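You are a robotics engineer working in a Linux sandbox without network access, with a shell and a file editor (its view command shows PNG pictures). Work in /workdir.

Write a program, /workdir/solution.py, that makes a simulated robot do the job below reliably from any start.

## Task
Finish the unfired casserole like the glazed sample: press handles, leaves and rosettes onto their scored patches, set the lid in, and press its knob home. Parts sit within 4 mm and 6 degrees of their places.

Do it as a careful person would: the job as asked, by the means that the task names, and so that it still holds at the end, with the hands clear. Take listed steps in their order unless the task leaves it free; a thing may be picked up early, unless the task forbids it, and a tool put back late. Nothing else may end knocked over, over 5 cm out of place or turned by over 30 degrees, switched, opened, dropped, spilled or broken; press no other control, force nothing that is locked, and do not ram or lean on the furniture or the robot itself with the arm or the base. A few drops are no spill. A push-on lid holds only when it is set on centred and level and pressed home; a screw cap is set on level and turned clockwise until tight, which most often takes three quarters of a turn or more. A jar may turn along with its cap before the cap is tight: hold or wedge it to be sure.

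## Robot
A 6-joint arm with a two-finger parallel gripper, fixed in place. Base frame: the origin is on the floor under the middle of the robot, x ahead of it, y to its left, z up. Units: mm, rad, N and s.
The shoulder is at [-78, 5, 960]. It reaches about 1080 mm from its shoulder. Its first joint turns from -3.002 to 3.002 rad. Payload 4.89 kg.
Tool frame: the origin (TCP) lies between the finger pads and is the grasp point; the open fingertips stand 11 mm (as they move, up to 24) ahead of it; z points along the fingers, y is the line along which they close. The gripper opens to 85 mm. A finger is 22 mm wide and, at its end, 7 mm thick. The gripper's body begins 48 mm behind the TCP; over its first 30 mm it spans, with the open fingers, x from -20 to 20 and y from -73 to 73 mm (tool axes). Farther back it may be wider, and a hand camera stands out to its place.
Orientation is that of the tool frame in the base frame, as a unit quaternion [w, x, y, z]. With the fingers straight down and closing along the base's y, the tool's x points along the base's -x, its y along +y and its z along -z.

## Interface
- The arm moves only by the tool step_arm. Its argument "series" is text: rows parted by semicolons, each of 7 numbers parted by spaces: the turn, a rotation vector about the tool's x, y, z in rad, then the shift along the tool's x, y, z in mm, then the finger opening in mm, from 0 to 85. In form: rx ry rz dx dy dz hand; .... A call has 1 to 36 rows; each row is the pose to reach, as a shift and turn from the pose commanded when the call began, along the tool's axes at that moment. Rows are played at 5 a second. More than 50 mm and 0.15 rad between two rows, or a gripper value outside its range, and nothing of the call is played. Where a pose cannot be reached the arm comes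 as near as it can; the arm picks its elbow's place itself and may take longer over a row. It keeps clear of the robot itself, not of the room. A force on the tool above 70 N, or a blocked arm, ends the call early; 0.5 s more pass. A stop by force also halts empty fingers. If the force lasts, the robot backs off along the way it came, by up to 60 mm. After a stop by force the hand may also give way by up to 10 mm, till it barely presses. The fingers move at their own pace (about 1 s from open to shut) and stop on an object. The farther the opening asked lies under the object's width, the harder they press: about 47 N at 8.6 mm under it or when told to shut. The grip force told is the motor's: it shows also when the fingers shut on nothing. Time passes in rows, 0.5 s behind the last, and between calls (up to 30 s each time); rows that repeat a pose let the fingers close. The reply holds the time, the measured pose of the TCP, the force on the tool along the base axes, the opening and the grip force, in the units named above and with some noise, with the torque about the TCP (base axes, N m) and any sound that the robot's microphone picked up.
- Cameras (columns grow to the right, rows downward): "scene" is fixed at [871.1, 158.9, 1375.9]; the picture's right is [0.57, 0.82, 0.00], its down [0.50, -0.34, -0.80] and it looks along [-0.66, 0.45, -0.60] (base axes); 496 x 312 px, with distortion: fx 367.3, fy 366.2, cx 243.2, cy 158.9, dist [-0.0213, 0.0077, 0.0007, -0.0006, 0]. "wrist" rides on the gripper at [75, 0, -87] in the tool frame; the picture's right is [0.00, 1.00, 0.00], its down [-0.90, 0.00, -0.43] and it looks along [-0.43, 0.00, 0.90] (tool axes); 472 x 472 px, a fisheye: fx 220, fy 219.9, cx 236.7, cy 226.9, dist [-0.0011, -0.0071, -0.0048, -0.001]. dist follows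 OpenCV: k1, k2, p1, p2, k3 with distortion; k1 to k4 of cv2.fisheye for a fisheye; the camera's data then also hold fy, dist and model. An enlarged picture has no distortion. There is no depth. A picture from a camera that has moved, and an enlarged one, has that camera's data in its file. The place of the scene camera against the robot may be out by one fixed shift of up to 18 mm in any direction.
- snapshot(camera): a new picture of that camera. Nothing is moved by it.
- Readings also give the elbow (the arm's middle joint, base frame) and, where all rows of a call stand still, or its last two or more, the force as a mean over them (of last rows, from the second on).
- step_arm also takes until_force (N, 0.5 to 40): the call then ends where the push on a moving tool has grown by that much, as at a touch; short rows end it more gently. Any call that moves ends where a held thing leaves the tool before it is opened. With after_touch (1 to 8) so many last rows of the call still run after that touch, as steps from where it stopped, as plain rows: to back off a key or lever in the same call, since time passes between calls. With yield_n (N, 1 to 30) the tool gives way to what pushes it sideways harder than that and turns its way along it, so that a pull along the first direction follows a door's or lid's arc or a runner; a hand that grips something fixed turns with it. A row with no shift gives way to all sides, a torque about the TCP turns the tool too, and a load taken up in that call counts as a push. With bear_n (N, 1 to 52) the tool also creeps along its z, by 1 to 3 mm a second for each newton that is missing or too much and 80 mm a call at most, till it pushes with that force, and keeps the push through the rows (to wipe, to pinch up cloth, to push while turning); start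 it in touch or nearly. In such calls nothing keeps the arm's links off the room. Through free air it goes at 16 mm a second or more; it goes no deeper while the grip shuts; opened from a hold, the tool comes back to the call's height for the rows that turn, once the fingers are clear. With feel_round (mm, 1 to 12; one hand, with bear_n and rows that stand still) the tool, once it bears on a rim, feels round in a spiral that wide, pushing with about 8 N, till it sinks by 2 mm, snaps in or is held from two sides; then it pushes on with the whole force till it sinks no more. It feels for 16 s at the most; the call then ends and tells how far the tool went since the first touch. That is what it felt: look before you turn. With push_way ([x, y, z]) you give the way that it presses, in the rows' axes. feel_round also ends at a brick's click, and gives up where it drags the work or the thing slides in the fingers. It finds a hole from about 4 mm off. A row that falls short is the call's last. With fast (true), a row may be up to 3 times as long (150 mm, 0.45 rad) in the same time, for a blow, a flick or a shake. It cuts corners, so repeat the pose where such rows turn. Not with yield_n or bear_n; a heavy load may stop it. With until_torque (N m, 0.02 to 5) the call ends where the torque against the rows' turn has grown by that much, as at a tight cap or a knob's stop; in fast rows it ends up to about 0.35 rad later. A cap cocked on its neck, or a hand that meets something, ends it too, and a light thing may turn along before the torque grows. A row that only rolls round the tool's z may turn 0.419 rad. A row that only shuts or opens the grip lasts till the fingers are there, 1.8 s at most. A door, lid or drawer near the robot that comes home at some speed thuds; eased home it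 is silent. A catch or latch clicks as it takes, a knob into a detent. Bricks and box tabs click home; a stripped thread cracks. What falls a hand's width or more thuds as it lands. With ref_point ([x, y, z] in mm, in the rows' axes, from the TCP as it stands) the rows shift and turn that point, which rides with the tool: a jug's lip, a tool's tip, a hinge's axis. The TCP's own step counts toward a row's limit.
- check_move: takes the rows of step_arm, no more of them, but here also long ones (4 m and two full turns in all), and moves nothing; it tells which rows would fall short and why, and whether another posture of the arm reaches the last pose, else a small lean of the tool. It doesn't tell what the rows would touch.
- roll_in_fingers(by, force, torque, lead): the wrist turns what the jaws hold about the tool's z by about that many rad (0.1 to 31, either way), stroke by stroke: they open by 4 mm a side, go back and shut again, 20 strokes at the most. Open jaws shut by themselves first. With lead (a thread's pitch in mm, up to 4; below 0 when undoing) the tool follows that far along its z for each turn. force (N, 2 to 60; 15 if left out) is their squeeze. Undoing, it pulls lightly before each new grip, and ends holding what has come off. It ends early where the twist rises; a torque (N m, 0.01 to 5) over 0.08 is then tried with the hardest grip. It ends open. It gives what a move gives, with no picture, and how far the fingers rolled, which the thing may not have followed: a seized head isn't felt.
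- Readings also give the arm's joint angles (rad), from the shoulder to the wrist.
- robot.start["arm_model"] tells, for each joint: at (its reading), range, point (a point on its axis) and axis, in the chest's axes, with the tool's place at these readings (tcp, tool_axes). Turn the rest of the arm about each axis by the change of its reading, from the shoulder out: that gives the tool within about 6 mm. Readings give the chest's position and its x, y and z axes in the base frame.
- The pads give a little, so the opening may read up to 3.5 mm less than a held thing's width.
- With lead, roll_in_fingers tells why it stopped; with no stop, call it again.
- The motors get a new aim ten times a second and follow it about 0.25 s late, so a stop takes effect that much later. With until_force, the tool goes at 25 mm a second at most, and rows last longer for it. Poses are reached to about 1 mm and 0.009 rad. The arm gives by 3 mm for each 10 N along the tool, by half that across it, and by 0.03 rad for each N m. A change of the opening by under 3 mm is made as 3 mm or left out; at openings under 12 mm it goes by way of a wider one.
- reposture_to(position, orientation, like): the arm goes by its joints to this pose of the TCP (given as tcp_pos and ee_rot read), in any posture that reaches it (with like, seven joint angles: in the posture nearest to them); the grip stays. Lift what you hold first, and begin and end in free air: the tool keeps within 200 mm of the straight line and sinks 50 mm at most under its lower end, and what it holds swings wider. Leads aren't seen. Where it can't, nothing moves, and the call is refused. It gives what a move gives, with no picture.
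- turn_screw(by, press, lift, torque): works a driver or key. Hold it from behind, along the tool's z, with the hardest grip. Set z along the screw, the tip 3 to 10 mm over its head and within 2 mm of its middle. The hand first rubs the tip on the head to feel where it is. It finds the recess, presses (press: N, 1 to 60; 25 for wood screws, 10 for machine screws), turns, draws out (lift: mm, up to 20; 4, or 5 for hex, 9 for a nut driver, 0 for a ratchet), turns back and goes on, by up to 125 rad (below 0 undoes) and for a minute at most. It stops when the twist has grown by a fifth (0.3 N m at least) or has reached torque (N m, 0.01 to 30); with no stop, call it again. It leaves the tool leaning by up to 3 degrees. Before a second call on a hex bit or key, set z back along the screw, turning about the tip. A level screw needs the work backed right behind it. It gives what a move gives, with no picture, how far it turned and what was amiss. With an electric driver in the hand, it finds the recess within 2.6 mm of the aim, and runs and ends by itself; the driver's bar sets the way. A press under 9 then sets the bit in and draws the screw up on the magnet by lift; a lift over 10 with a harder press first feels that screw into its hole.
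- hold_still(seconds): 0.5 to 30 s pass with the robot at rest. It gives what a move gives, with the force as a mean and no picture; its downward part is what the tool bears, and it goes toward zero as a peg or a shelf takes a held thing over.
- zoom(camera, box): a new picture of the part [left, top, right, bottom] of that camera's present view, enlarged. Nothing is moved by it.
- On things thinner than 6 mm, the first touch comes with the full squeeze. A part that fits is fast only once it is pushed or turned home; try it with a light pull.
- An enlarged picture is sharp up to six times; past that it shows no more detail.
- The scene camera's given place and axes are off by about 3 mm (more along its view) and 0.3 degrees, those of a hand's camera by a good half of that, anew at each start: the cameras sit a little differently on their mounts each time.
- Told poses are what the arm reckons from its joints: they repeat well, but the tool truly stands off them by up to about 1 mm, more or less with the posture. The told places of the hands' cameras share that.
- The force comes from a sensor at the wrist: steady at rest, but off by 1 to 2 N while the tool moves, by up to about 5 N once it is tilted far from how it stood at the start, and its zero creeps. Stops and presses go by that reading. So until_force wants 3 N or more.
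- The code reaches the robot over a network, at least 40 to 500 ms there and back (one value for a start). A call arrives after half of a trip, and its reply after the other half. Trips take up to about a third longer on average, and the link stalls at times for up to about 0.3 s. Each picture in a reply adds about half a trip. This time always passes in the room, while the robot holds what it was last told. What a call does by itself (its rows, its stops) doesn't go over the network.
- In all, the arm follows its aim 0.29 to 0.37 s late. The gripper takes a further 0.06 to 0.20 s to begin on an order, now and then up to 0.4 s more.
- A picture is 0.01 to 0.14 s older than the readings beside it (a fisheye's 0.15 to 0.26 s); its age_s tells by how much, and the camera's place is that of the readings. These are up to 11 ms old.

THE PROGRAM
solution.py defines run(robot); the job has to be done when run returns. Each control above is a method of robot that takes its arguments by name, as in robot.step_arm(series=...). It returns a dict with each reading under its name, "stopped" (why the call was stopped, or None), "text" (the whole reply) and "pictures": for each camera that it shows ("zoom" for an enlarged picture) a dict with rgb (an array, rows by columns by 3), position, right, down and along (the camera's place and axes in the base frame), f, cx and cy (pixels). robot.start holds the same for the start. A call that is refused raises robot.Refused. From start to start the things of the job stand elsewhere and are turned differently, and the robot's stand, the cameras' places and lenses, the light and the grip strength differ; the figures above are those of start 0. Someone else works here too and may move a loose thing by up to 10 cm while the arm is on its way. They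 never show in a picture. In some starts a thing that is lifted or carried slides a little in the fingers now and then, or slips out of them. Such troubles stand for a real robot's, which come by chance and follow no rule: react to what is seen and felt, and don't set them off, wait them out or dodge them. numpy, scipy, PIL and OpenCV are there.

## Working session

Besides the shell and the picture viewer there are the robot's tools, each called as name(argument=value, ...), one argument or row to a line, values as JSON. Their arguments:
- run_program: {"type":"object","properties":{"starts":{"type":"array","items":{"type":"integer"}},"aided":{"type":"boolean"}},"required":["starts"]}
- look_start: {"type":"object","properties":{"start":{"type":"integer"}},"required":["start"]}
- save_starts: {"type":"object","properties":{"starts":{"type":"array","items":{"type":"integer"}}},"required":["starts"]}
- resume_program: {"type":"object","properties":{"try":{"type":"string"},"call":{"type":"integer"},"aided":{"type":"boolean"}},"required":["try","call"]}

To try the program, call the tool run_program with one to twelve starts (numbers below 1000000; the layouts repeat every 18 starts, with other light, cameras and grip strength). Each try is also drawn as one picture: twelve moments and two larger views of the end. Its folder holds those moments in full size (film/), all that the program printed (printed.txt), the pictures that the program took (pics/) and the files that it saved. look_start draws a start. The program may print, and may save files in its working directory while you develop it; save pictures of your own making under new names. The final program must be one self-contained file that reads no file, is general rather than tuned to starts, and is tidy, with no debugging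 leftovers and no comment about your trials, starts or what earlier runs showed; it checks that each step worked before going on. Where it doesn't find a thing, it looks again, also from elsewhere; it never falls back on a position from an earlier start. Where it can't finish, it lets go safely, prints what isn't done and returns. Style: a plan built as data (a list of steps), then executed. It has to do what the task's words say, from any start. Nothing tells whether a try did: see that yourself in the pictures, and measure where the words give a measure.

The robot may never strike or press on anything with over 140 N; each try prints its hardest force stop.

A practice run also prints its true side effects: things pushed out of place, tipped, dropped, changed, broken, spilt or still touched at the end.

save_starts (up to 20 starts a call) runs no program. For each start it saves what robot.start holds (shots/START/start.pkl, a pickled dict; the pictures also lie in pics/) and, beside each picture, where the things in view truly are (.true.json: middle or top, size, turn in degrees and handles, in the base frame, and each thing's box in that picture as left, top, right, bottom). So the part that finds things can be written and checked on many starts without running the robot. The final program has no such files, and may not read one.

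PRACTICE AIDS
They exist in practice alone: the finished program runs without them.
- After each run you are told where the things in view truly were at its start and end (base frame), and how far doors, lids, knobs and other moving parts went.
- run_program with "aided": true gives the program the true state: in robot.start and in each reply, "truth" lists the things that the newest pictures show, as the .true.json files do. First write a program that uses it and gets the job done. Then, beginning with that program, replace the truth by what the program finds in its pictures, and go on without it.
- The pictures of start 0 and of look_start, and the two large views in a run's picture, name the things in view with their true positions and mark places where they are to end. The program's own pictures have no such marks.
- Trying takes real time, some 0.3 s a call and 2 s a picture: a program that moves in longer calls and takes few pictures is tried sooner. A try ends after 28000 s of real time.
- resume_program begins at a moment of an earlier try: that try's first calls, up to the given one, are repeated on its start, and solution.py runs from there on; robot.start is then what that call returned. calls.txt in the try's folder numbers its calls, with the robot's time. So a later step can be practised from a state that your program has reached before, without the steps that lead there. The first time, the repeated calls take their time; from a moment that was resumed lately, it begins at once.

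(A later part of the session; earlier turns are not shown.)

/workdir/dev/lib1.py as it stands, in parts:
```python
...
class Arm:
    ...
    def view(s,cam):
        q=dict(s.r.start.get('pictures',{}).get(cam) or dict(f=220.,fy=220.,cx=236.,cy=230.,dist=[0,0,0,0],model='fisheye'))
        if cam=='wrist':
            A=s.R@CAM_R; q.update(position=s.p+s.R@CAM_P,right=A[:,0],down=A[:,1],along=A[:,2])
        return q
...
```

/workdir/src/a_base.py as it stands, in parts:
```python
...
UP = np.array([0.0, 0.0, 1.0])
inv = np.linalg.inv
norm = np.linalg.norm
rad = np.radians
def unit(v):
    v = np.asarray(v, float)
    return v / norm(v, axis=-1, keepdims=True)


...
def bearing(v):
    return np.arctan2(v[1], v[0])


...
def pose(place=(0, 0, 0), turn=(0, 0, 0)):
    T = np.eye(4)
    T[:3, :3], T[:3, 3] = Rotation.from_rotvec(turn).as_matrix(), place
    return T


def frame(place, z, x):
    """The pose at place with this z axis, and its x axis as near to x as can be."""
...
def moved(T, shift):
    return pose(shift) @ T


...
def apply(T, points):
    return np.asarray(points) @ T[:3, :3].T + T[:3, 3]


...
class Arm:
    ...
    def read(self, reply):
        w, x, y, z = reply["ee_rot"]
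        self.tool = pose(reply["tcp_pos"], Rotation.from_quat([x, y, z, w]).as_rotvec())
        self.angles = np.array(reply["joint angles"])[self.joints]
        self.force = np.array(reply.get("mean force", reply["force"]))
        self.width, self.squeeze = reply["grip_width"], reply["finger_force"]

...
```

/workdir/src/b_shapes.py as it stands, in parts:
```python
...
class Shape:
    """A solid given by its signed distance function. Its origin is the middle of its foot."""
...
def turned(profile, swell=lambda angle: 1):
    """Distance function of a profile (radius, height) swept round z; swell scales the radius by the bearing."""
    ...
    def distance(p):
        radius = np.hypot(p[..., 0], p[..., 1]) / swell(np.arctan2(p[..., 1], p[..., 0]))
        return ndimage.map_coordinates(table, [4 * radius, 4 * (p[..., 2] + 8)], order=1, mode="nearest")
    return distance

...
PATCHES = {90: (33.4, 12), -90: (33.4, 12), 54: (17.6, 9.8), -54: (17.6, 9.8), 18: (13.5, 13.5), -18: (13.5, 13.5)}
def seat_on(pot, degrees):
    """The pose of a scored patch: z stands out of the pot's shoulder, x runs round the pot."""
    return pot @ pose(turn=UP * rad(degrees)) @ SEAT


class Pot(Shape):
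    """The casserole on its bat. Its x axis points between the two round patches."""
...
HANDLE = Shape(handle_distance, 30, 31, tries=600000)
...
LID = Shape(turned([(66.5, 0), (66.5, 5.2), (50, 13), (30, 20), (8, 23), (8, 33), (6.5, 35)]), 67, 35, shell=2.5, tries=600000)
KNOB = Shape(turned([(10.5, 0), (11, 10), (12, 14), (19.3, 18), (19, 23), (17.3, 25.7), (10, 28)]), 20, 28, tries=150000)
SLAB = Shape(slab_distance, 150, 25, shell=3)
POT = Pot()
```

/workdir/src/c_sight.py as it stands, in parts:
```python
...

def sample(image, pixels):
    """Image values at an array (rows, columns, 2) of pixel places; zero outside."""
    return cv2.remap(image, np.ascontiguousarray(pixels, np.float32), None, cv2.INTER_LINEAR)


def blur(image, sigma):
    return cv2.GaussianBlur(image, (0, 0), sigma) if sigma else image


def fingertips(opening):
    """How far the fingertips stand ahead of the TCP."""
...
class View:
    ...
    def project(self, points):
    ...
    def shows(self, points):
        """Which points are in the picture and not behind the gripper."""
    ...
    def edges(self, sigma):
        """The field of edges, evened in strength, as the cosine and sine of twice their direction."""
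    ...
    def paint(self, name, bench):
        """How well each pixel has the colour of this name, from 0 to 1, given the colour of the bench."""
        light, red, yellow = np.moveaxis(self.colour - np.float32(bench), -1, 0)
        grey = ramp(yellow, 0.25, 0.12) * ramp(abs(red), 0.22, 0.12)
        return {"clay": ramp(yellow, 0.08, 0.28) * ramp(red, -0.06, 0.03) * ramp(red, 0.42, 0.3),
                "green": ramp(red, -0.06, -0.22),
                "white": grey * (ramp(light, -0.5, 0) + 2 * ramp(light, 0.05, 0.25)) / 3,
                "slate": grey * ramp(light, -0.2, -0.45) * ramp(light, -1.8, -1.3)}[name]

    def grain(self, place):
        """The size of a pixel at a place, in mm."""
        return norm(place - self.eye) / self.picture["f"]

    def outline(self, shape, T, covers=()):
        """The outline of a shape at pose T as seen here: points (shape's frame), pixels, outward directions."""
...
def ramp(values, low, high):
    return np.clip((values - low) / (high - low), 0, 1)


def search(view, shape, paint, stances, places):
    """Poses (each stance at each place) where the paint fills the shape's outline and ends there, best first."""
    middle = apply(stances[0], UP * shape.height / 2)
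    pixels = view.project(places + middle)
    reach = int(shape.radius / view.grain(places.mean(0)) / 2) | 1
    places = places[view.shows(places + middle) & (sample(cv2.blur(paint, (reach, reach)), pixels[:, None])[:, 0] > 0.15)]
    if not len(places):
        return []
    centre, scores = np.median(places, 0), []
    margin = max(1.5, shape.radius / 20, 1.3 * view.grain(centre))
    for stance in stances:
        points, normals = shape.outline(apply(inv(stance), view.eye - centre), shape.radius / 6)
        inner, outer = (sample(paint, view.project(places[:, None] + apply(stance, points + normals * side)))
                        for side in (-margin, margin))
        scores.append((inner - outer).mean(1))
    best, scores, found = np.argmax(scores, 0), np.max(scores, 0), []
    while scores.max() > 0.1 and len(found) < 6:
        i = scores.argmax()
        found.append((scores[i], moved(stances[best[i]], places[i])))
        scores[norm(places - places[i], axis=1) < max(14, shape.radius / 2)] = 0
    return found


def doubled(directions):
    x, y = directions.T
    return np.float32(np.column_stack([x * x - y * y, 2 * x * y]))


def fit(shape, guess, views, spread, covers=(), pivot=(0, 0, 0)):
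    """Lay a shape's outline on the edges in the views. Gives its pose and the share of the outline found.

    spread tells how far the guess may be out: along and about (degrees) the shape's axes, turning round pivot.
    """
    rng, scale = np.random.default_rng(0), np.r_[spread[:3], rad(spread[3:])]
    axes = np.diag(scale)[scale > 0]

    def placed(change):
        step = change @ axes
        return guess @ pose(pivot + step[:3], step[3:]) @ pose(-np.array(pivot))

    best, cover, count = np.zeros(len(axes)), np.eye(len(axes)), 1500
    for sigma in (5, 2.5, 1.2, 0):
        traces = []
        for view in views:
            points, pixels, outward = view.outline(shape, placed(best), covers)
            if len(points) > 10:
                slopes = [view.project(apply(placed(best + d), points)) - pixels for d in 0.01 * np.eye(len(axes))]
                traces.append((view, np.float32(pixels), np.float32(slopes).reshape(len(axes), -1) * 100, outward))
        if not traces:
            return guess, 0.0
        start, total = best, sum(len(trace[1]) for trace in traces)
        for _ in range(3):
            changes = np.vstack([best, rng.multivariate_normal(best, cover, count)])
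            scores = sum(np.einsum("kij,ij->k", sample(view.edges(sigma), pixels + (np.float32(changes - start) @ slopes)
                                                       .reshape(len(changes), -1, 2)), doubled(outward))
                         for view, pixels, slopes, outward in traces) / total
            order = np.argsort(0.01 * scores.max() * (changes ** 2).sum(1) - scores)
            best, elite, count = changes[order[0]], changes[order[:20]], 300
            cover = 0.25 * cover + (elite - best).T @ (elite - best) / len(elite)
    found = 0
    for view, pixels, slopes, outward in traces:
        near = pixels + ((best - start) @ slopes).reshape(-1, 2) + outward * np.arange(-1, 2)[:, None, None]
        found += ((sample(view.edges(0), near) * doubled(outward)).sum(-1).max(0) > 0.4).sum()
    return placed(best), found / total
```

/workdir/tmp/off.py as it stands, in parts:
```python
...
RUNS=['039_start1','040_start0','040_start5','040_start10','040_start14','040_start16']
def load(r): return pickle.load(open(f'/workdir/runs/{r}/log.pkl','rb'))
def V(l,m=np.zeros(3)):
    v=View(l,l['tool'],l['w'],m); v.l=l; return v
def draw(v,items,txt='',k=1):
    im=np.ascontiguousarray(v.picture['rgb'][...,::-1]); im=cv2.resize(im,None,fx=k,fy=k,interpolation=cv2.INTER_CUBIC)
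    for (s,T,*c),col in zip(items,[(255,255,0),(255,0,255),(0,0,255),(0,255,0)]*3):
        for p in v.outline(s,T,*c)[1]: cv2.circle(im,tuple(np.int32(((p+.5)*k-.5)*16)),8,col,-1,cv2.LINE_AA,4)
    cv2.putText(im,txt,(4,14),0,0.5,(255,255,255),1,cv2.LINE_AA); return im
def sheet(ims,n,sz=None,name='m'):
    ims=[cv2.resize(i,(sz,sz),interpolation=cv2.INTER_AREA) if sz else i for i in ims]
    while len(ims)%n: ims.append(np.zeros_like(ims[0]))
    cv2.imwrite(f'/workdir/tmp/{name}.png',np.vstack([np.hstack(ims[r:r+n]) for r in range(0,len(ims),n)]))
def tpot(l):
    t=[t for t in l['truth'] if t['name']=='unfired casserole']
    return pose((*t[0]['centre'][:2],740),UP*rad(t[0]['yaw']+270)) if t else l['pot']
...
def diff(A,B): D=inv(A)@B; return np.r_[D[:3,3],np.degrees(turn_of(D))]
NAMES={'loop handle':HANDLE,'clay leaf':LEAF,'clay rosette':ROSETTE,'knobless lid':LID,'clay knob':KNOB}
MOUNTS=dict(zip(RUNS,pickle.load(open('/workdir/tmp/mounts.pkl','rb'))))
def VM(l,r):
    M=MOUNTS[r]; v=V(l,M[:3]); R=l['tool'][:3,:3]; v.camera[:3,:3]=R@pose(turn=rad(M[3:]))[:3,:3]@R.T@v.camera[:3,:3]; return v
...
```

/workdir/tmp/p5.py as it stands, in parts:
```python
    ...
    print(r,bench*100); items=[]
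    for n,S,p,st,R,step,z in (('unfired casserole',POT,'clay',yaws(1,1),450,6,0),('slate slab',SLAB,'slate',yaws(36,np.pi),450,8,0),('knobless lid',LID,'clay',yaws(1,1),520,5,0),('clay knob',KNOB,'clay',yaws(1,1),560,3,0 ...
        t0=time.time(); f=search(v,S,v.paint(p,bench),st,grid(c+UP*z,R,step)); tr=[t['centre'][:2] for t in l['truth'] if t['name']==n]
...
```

View /workdir/tmp/m.png

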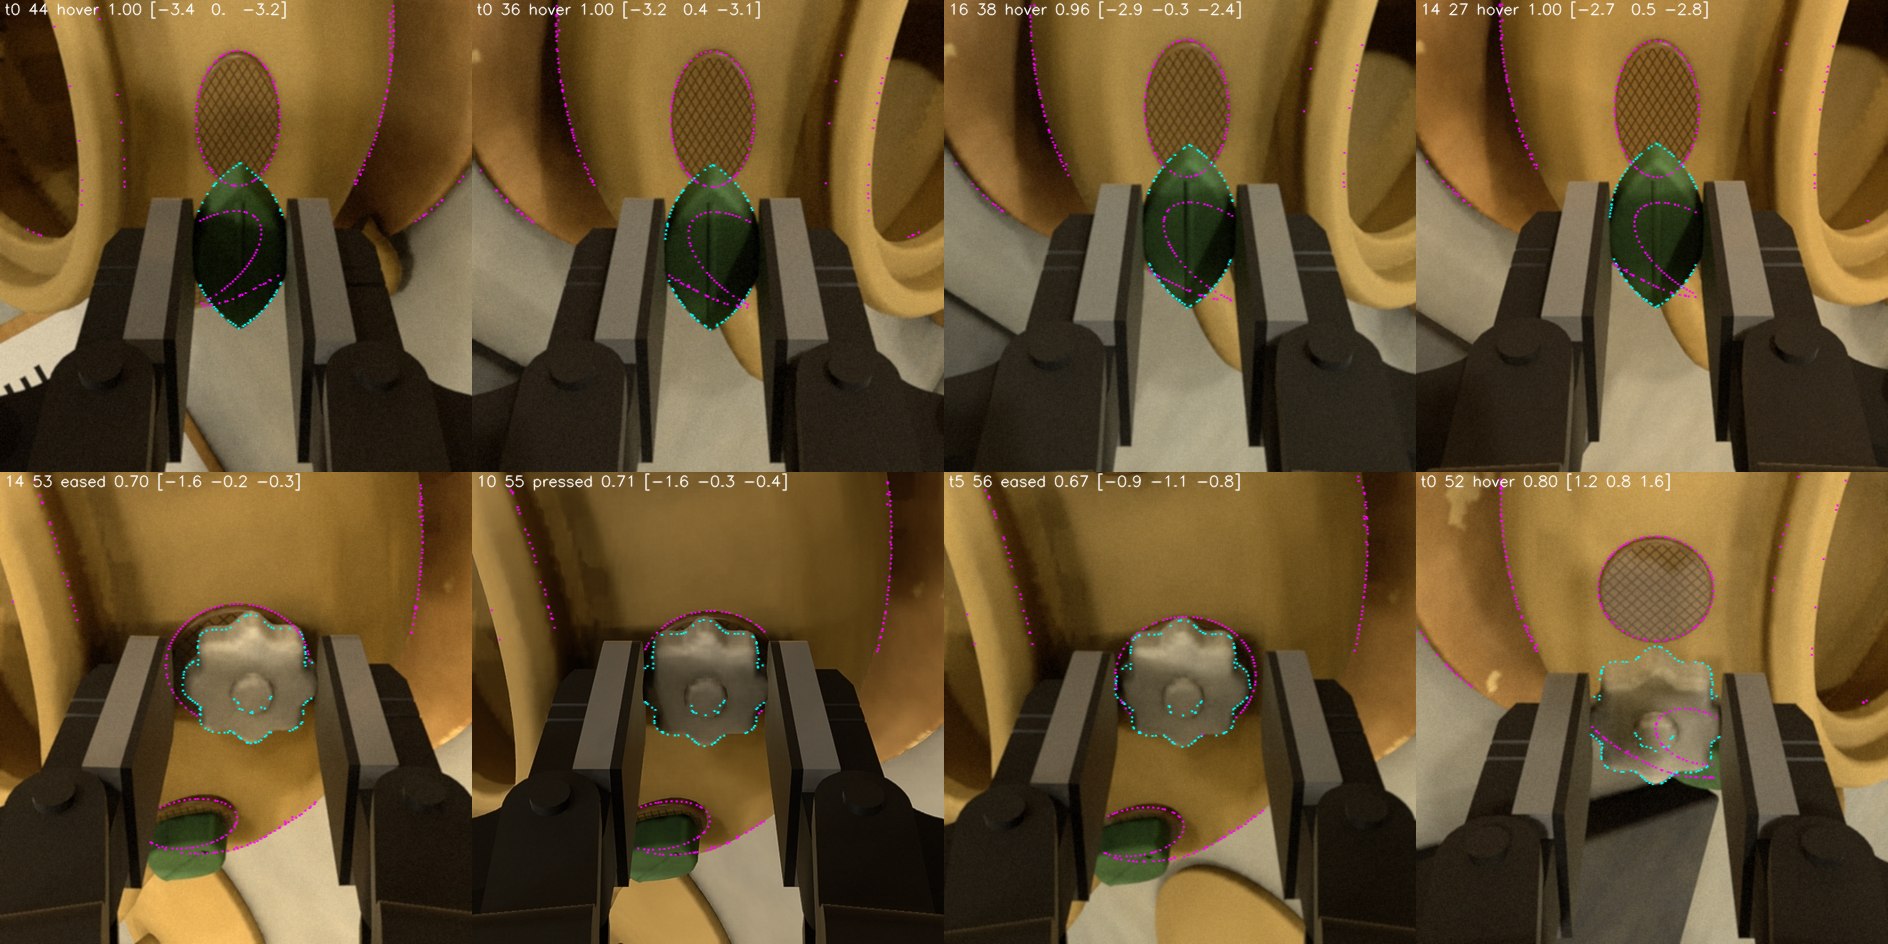

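```bash
cd /workdir; python3 - <<'E'
s=open('src/c_sight.py').read()
a=s.index("def sample("); b=s.index("def blur(")
s=s[:a]+'''def sample(image, pixels):
    """Image values at an array (..., 2) of pixel places; zero outside."""
    count = pixels.size // 2
    places = np.zeros((count // 1024 + 1, 1024, 2), np.float32)
    places.reshape(-1, 2)[:count] = pixels.reshape(-1, 2)
    values = cv2.remap(image, places, None, cv2.INTER_LINEAR).reshape(-1, *image.shape[2:])
    return values[:count].reshape(*pixels.shape[:-1], *image.shape[2:])


'''+s[b:]
s=s.replace("pixels[:, None])[:, 0] > 0.15","pixels) > 0.15")
open('src/c_sight.py','w').write(s)
s=open('src/b_shapes.py').read()
s=s.replace("POT = Pot()","POT = Pot()\nPOT_HULL = Shape(turned([(110, 0), (110, 8), (99, 76), (78, 125)]), 110, 126, shell=4, tries=100000)")
open('src/b_shapes.py','w').write(s)
E
sed -i "s/'unfired casserole',POT,/'unfired casserole',POT_HULL,/" tmp/p5.py; python3 tmp/p5.py
```

```text
039_start1 [508.2  10.4  25.6]
   erole 1 0.1s 0.51/35 0.31/22 0.25/200 0.22/333 0.21/287
    slab 0 0.3s 0.84/999 0.32/999 0.32/999 0.30/999 0.28/999
   s lid 1 0.1s 0.64/3 0.24/653 0.23/449 0.21/664 0.20/340
    knob 1 0.3s 0.88/3 0.49/510 0.49/427 0.43/159 0.39/173
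   andle 2 1.6s 0.63/294 0.62/282 0.56/265 0.54/461 0.54/444
    leaf 2 0.0s 0.87/5 0.84/7 0.27/19 0.26/12 0.24/21
   sette 2 0.2s 0.84/8 0.75/8 0.44/554 0.39/532 0.36/507
040_start0 [505.1   7.6  21.5]
   erole 1 0.0s 0.44/36 0.30/20 0.25/471 0.22/297 0.21/311
    slab 0 0.2s 0.79/999 0.38/999 0.36/999 0.32/999 0.26/999
   s lid 1 0.1s 0.65/2 0.19/706 0.18/585 0.18/463 0.18/318
    knob 1 0.2s 0.85/1 0.56/249 0.45/488 0.43/414 0.43/500
   andle 2 1.8s 0.52/476 0.48/304 0.47/488 0.44/565 0.44/464
    leaf 2 0.0s 0.87/0 0.84/1 0.25/15 0.23/14 0.18/15
   sette 2 0.2s 0.77/3 0.65/4 0.38/577 0.36/553 0.36/508
040_start5 [508.6   7.5  22.5]
   erole 1 0.0s 0.89/1 0.26/266 0.23/299 0.21/346 0.19/346
    slab 1 0.3s 0.53/8 0.36/247 0.32/316 0.32/127 0.31/129
   s lid 1 0.1s 0.76/2 0.23/614 0.21/357 0.20/376 0.19/687
    knob 1 0.2s 0.86/2 0.50/432 0.46/353 0.40/504 0.38/500
   andle 2 1.2s 0.50/193 0.45/3 0.42/230 0.41/178 0.40/271
    leaf 2 0.0s 0.81/0 0.74/2 0.46/487 0.39/489 0.23/14
   sette 2 0.3s 0.79/1 0.43/1 0.38/148 0.35/526 0.34/409
040_start10 [505.   28.7  49.4]
   erole 1 0.0s 0.37/31 0.14/31 0.12/72 0.11/83 0.10/92
    slab 0 0.2s 0.25/999 0.22/999 0.20/999 0.17/999 0.16/999
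   s lid 1 0.0s 0.22/293 0.20/255 0.19/242 0.16/337 0.15/298
    knob 1 0.1s 0.46/336 0.43/170 0.43/278 0.40/667 0.39/316
   andle 2 0.2s 0.51/277 0.49/281 0.49/278 0.46/140 0.43/118
    leaf 2 1.0s 0.45/399 0.41/67 0.40/334 0.39/300 0.38/71
   sette 2 0.1s 0.24/728 0.24/639 0.17/575 0.13/454 0.12/645
040_start14 [512.9  10.2  24.2]
   erole 1 0.0s 0.58/3 0.30/360 0.21/275 0.20/222 0.18/431
    slab 0 0.3s 0.69/999 0.33/999 0.31/999 0.31/999 0.29/999
   s lid 1 0.1s 0.74/5 0.22/518 0.22/340 0.21/411 0.18/271
    knob 1 0.2s 0.91/3 0.62/157 0.51/492 0.45/511 0.44/136
   andle 2 1.2s 0.55/443 0.52/543 0.50/358 0.49/280 0.49/325
    leaf 2 0.0s 0.82/459 0.82/592 0.76/4 0.75/5 0.32/580
   sette 2 0.2s 0.65/4 0.57/7 0.56/567 0.49/536 0.42/410
040_start16 [520.5  26.6  52. ]
   erole 1 0.0s 0.10/19
    slab 0 0.3s 0.31/999 0.31/999 0.28/999 0.23/999 0.22/999
   s lid 1 0.0s 0.13/651 0.11/634 0.11/283 0.11/632 0.11/661
    knob 1 0.0s 0.33/132 0.32/551 0.31/571 0.30/247 0.30/541
   andle 2 0.1s 0.62/282 0.60/278 0.48/281 0.45/274 0.45/128
    leaf 2 1.0s 0.45/365 0.44/283 0.43/307 0.40/554 0.40/339
   sette 2 0.2s 0.17/504 0.15/549 0.12/644 0.12/539 0.12/560Traceback (most recent call last):
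  File "/workdir/tmp/p5.py", line 9, in <module>
    v=V(l); c=v.eye.copy(); c[2]=740; t0=time.time()
  File "<string>", line 7, in V
KeyError: 'tool'
```

View /workdir/tmp/m.png

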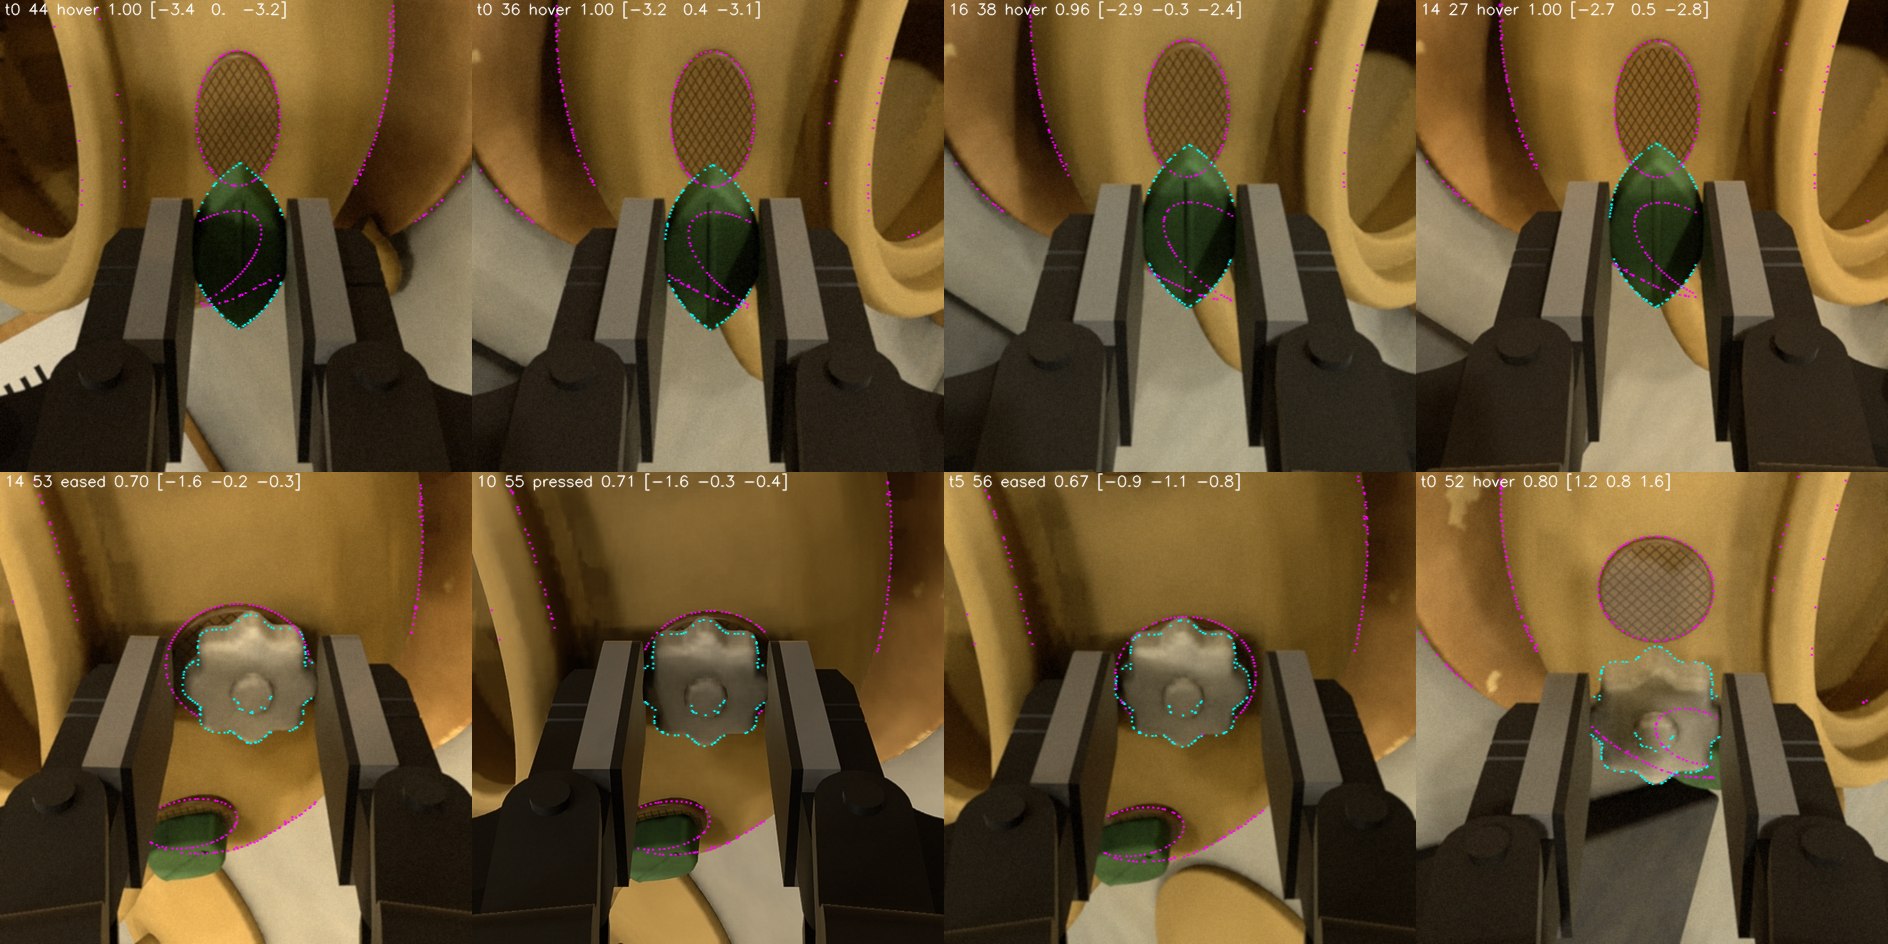

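```bash
cd /workdir; python3 - <<'E'
s=open('src/c_sight.py').read()
a=s.index("def search("); b=s.index("def doubled(")
s=s[:a]+'''def disc(centre, radius, step):
    """A level grid of places round centre."""
    marks = np.arange(-radius, radius + step / 2, step)
    grid = np.stack(np.meshgrid(marks, marks, [0]), -1).reshape(-1, 3)
    return centre + grid[norm(grid, axis=1) <= radius]


def search(view, shape, paint, stances, places):
    """Scores and poses (a stance at a place) where the paint fills the shape's outline and ends there, best first."""
    middles = places + apply(stances[0], UP * shape.height / 2)
    reach = int(shape.radius / view.grain(places.mean(0))) | 1
    places = places[view.shows(middles) & (sample(cv2.blur(paint, (reach, reach)), view.project(middles)) > 0.12)]
    tiles = np.floor(5 * unit(places - view.eye)) @ (1, 1e2, 1e4)
    scores = np.zeros((len(stances), len(places)))
    for tile in np.unique(tiles):
        here = places[tiles == tile]
        margin = max(1.5, shape.radius / 20, 1.3 * view.grain(here[0]))
        for row, stance in zip(scores, stances):
            points, normals = shape.outline(apply(inv(stance), view.eye - here.mean(0)), shape.radius / 5)
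            inner, outer = (sample(paint, view.project(here[:, None] + apply(stance, points + normals * side)))
                            for side in (-margin, margin))
            row[tiles == tile] = (inner - outer).mean(1)
    best, scores, found = scores.argmax(0), scores.max(0), []
    while scores.max(initial=0) > 0.2 and len(found) < 5:
        i = scores.argmax()
        found.append((scores[i], moved(stances[best[i]], places[i])))
        scores[norm(places - places[i], axis=1) < max(13, shape.radius / 3)] = 0
    return found


def bench_colour(view, centre):
    """The commonest colour among the lighter and greyer places round centre."""
    places = disc(centre, 330, 8)
    colours = sample(view.colour, view.project(places[view.shows(places)]))
    colours = colours[colours[:, 0] > np.percentile(colours[:, 0], 35)]
    tint = colours[:, 1] + colours[:, 2]
    colour = np.median(colours[tint < np.percentile(tint, 25) + 0.12], 0)
    for _ in range(3):
        colour = np.median(colours[norm((colours - colour) * (1, 3, 2), axis=1) < 0.25], 0)
    return colour


'''+s[b:]
open('src/c_sight.py','w').write(s)
E
cat >> tmp/off.py <<'E'
import json
CAM=frame((75,0,-87),(-0.4324,0,0.9017),(0,1,0))
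def yaws(n,period): return [pose(turn=UP*a) for a in np.arange(n)*period/n]
E
cat > tmp/p5.py <<'E'
exec(open('tmp/off.py').read())
import os
ims=[]
for r in RUNS+['037_start6','038_start0']:
    l=load(r)[0]
    if 'tool' not in l: l['tool']=pose(l['p']); l['tool'][:3,:3]=l['R']
    v=V(l); c=v.eye.copy(); c[2]=740; t0=time.time(); bench=bench_colour(v,c)
    print(r,bench*100); items=[]
    for n,S,p,st,R,step,z in (('unfired casserole',POT_HULL,'clay',yaws(1,1),450,6,0),('slate slab',SLAB,'slate',yaws(36,np.pi),450,8,0),('knobless lid',LID,'clay',yaws(1,1),520,5,0),('clay knob',KNOB,'clay',yaws(1,1),560,3,0),('loop handle',HANDLE,'clay',yaws(12,np.pi),450,3,25)):
        t0=time.time(); f=search(v,S,v.paint(p,bench),st,disc(c+UP*z,R,step)); tr=[t['centre'][:2] for t in l['truth'] if t['name']==n]
        print('  ',n[-5:],len(tr),f'{time.time()-t0:.1f}s',*[f"{s:.2f}/{min([norm(T[:2,3]-x) for x in tr]+[999]):.0f}" for s,T in f[:3]],end=''); items+=[(S,T) for s,T in f[:max(1,len(tr))]]
    print(); ims.append(draw(v,items))
sheet(ims[:8],4,472)
E
python3 tmp/p5.py
```

```text
039_start1 [512.8   9.9  24.5]
   erole 1 0.1s 0.98/3 0.26/297 0.26/309    slab 0 1.7s 0.81/999 0.45/999 0.39/999   s lid 1 0.2s 0.75/3 0.26/663 0.25/653    knob 1 0.3s 0.90/3 0.55/159 0.52/425   andle 2 2.2s 0.74/291 0.65/302 0.64/446
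040_start0 [505.6   7.7  21.4]
   erole 1 0.1s 1.00/1 0.36/312 0.35/324    slab 0 1.3s 0.82/999 0.42/999 0.40/999   s lid 1 0.2s 0.74/2 0.21/589 0.21/650    knob 1 0.3s 0.84/1 0.64/249 0.49/485   andle 2 2.2s 0.66/2 0.59/1 0.52/490
040_start5 [512.4   7.4  22.3]
   erole 1 0.1s 0.99/1 0.28/415 0.27/322    slab 1 1.7s 0.48/25 0.42/56 0.39/40   s lid 1 0.2s 0.79/2 0.32/705 0.27/362    knob 1 0.2s 0.89/2 0.62/437 0.51/467   andle 2 1.8s 0.55/4 0.55/271 0.51/202
040_start10 [498.3   8.8  20.2]
   erole 1 0.1s 0.99/2 0.40/316 0.28/348    slab 0 1.1s 0.70/999 0.44/999 0.42/999   s lid 1 0.2s 0.68/2 0.21/245 0.21/328    knob 1 0.2s 0.93/2 0.56/143 0.51/463   andle 2 1.8s 0.68/460 0.64/480 0.63/1
040_start14 [514.4  10.1  24.1]
   erole 1 0.1s 0.91/4 0.24/309 0.23/355    slab 0 1.6s 0.66/999 0.44/999 0.41/999   s lid 1 0.2s 0.76/5 0.27/514 0.25/278    knob 1 0.2s 0.92/3 0.53/489 0.51/157   andle 2 1.9s 0.66/2 0.58/452 0.56/7
040_start16 [516.7   5.1  19.3]
   erole 1 0.1s 0.97/2 0.29/452 0.25/423    slab 0 1.6s 0.84/999 0.47/999 0.42/999   s lid 1 0.2s 0.83/3 0.25/653 0.23/686    knob 1 0.3s 0.87/3 0.54/258 0.44/494   andle 2 2.5s 0.70/4 0.69/4 0.50/306
037_start6 [516.1   9.9  23.9]
   erole 1 0.1s 0.95/4 0.30/376 0.25/251    slab 0 1.0s 0.61/999 0.40/999 0.40/999   s lid 1 0.2s 0.69/5 0.22/464 0.21/328    knob 1 0.2s 0.90/5 0.57/122 0.52/597   andle 2 1.6s 0.63/284 0.58/4 0.56/273Traceback (most recent call last):
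  File "/workdir/tmp/p5.py", line 5, in <module>
    l=load(r)[0]
      ~~~~^^^
  File "<string>", line 5, in load
FileNotFoundError: [Errno 2] No such file or directory: '/workdir/runs/038_start0/log.pkl'
```

```bash
cd /workdir; cat > tmp/p6.py <<'E'
exec(open('tmp/off.py').read())
ims=[]
for r in ('040_start5','040_start14'):
    l=load(r)[0]; v=V(l); c=v.eye.copy(); c[2]=740; bench=bench_colour(v,c)
    f=search(v,SLAB,v.paint('slate',bench),yaws(36,np.pi),disc(c,450,8)); T,q=fit(SLAB,f[0][1],[v],(8,8,0,0,0,4)); print(q,T[:3,3],f[0][1][:3,3])
    ims.append(draw(v,[(SLAB,T),(SLAB,f[0][1])]))
    for p in ('slate','clay','white'): ims.append(cv2.cvtColor(np.uint8(v.paint(p,bench)*255),cv2.COLOR_GRAY2BGR))
sheet(ims,4)
E
python3 tmp/p6.py && echo ok
```

```text
1.0 [530.6 494.5 740. ] [555.  493.1 740. ]
0.9814814814814815 [477.4 433.6 740. ] [476.7 438.7 740. ]
ok
```

View /workdir/tmp/m.png

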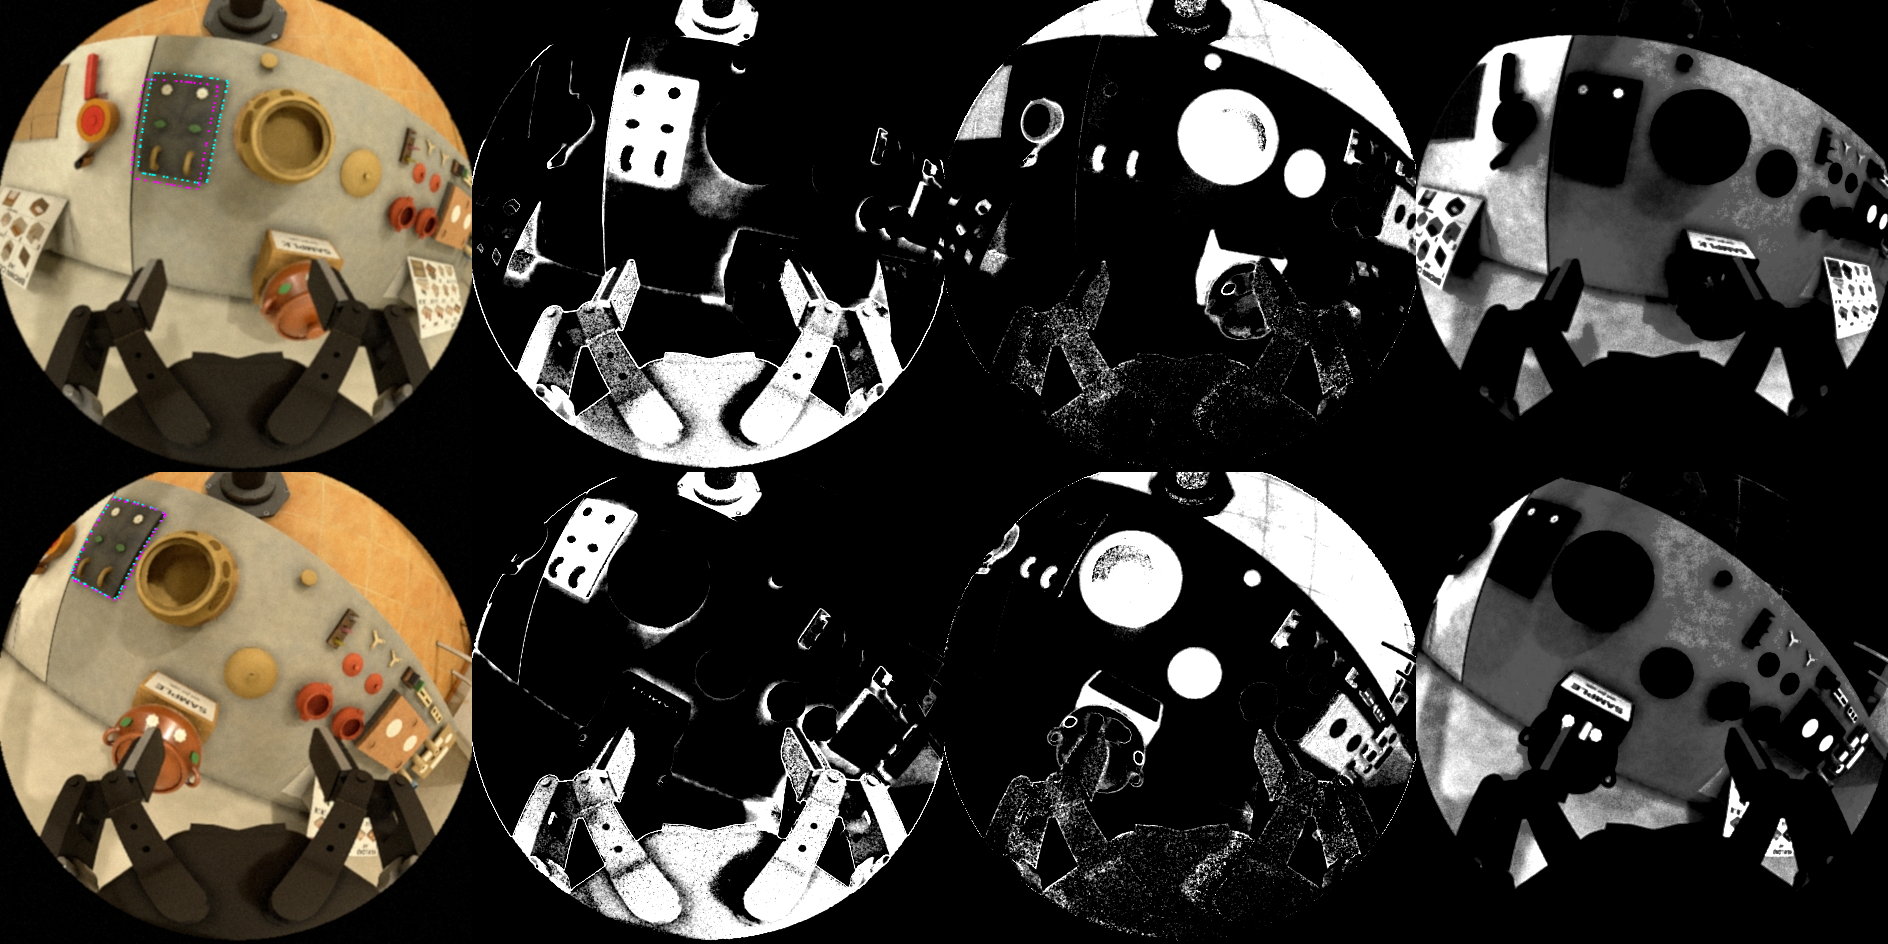

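```bash
cd /workdir; python3 - <<'E'
s=open('src/c_sight.py').read()
a=s.index("def doubled(")
s=s[:a]+'''def doubled(directions):
    x, y = directions.T
    return np.float32(np.column_stack([x * x - y * y, 2 * x * y]))


def fit(view, shape, guess, spread, covers=(), axes=None):
    """The pose near guess that best lays the shape's outline on the edges in the view.

    spread tells how far the guess may be out, along (mm) and about (degrees) the axes, which default to its own.
    """
    rng, scale = np.random.default_rng(0), np.r_[spread[:3], rad(spread[3:])]
    axes, freedoms = guess if axes is None else axes, np.diag(scale)[scale > 0]

    def placed(change):
        return axes @ pose(*np.split(change @ freedoms, 2)) @ inv(axes) @ guess

    best, scatter, count = np.zeros(len(freedoms)), np.eye(len(freedoms)), 2000
    for sigma in (5, 2.5, 1.2, 0):
        points, pixels, outward = view.outline(shape, placed(best), covers)
        if len(points) < 10:
            break
        start = best
        slopes = [(view.project(apply(placed(best + d), points)) - pixels).ravel() * 100 for d in 0.01 * np.eye(len(best))]
        for _ in range(3):
            changes = np.vstack([best, rng.multivariate_normal(best, scatter, count)])
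            shifted = pixels + ((changes - start) @ slopes).reshape(len(changes), -1, 2)
            scores = np.einsum("kij,ij->k", sample(view.edges(sigma), shifted), doubled(outward))
            elite = changes[np.argsort(0.01 * scores.max() * (changes ** 2).sum(1) - scores)[:20]]
            best, count = elite[0], 300
            scatter = 0.25 * scatter + (elite - best).T @ (elite - best) / len(elite)
    return placed(best)


def match(view, shape, T, covers=(), inset=0.0):
    """The share of the shape's outline, drawn in by inset, that lies on an edge."""
    _, pixels, outward = view.outline(shape, T, covers)
    near = pixels + outward * (np.arange(-1, 2)[:, None, None] - inset / view.grain(T[:3, 3]))
    return ((sample(view.edges(0), near) * doubled(outward)).sum(-1).max(0) > 0.4).sum() / max(len(pixels), 20)


def evidence(view, shape, T, covers=()):
    """How plainly a smooth thing of this shape is there: edges along its outline, and none just inside it."""
    return match(view, shape, T, covers) - min(match(view, shape, T, covers, inset) for inset in (1.5, 2.5, 3.5))
'''
s=s.replace('"white": grey * (ramp(light, -0.5, 0) + 2 * ramp(light, 0.05, 0.25)) / 3','"white": grey * ramp(light, -0.45, 0.3)').replace("ramp(light, -0.2, -0.45)","ramp(light, -0.25, -0.55)")
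open('src/c_sight.py','w').write(s)
s=open('src/b_shapes.py').read()
s=s.replace("""        return ndimage.map_coordinates(table, [4 * radius, 4 * (p[..., 2] + 8)], order=1, mode="nearest")
""","""        beyond = np.hypot(np.maximum(radius - r[-1], 0), p[..., 2] - np.clip(p[..., 2], z[0], z[-1]))
        return ndimage.map_coordinates(table, [4 * radius, 4 * (p[..., 2] - z[0])], order=1, mode="nearest") + beyond
""")
open('src/b_shapes.py','w').write(s)
E
cat > tmp/p7.py <<'E'
exec(open('tmp/off.py').read())
for r in RUNS:
    L=load(r); ls=[l for l in L if l['tag']=='pot']; P=tpot(ls[0])@pose((2,-2,0),UP*.03); m=np.zeros(3)
    for it in range(2):
        vs=[V(l,m) for l in ls]; F=[fit(v,POT,P,(4,4,4,0,0,2) if it==0 else (1.5,1.5,1.5,0,0,1)) for v in vs]
        x=np.linalg.lstsq(np.vstack([np.hstack([np.eye(3)[:,:2],-v.tool[:3,:3]]) for v in vs]),np.concatenate([T[:3,3]-UP*740 for T in F]),rcond=None)[0]
        m=m+x[2:]; P=pose((*x[:2],740),UP*bearing(sum(T[:3,0] for T in F)))
    print(r,m-MOUNTS[r][:3],diff(tpot(ls[0]),P)[[0,1,5]],[round(match(v,POT,T),2) for v,T in zip(vs,F)],'wrong yaw',[round(match(vs[1],POT,fit(vs[1],POT,P@pose(turn=UP*rad(a)),(2,2,0,0,0,5))),2) for a in (36,72,180)])
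    R={}
    for l in L:
        t=l['tag'].split(' ',1)
        if t[-1] in NAMES and t[0] in('check','hover','eased','pressed'):
            v=VM(l,r); S=NAMES[t[1]]; P0=tpot(l)
            deg=min(PATCHES,key=lambda d:norm(seat_on(P0,d)[:3,3]-l['tool'][:3,3]-20*l['tool'][:3,2]) if t[0]!='check' else norm(v.project(seat_on(P0,d)[:3,3])-236))
            T=fit(v,S,seat_on(P0,deg),(2,2.5,0,3 if S is HANDLE else 0,0,3)); R.setdefault(t[1][-4:]+' '+t[0][:2].replace('pr','ea'),[]).append(round(evidence(v,S,T)*100))
    print('   ',{k:(min(x),max(x)) for k,x in R.items()})
E
python3 tmp/p7.py
```

```text
039_start1 [-0.9  0.4  0.5] [0.  0.5 0.1] [np.float64(0.96), np.float64(0.91), np.float64(0.95)] wrong yaw [np.float64(0.79), np.float64(0.79), np.float64(0.86)]
    {'ndle ho': (25, 53), 'ndle ea': (60, 82), 'ndle ch': (41, 71), 'leaf ho': (21, 35), 'leaf ea': (79, 89), 'leaf ch': (95, 98), 'ette ho': (24, 28), 'ette ea': (84, 93), 'ette ch': (100, 100)}
040_start0 [-0.8 -0.4  0.5] [-1.   0.2  0.1] [np.float64(0.93), np.float64(0.9), np.float64(0.94)] wrong yaw [np.float64(0.8), np.float64(0.8), np.float64(0.88)]
    {'ndle ho': (21, 31), 'ndle ea': (62, 85), 'ndle ch': (29, 54), 'leaf ho': (29, 31), 'leaf ea': (67, 84), 'leaf ch': (96, 99), 'ette ho': (11, 41), 'ette ea': (83, 95), 'ette ch': (100, 100)}
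040_start5 [ 0.4 -0.1 -0.4] [ 0.7 -0.1  0. ] [np.float64(0.95), np.float64(0.9), np.float64(0.95)] wrong yaw [np.float64(0.79), np.float64(0.79), np.float64(0.89)]
    {'ndle ho': (20, 39), 'ndle ea': (64, 75), 'ndle ch': (56, 82), 'leaf ho': (25, 27), 'leaf ea': (87, 91), 'leaf ch': (96, 97), 'ette ho': (18, 37), 'ette ea': (82, 90), 'ette ch': (100, 100)}
040_start10 [-1.   0.2  0.7] [-0.7 -0.2 -0. ] [np.float64(0.94), np.float64(0.91), np.float64(0.96)] wrong yaw [np.float64(0.8), np.float64(0.78), np.float64(0.89)]
    {'ndle ho': (27, 42), 'ndle ea': (61, 84), 'ndle ch': (46, 80), 'leaf ho': (17, 30), 'leaf ea': (78, 90), 'leaf ch': (93, 97), 'ette ho': (25, 26), 'ette ea': (83, 93), 'ette ch': (100, 100)}
040_start14 [ 0.4  0.2 -0.3] [ 0.8  0.3 -0. ] [np.float64(0.94), np.float64(0.91), np.float64(0.94)] wrong yaw [np.float64(0.79), np.float64(0.78), np.float64(0.87)]
    {'ndle ho': (25, 35), 'ndle ea': (60, 74), 'ndle ch': (54, 66), 'leaf ho': (34, 35), 'leaf ea': (79, 86), 'leaf ch': (98, 100), 'ette ho': (21, 23), 'ette ea': (80, 94), 'ette ch': (100, 100)}
040_start16 [ 0.6 -0.1 -0.2] [0.3 0.2 0.1] [np.float64(0.93), np.float64(0.9), np.float64(0.96)] wrong yaw [np.float64(0.8), np.float64(0.79), np.float64(0.87)]
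    {'ndle ho': (21, 51), 'ndle ea': (61, 88), 'ndle ch': (56, 71), 'leaf ho': (34, 39), 'leaf ea': (76, 81), 'leaf ch': (98, 99), 'ette ho': (19, 31), 'ette ea': (82, 92), 'ette ch': (100, 100)}
```

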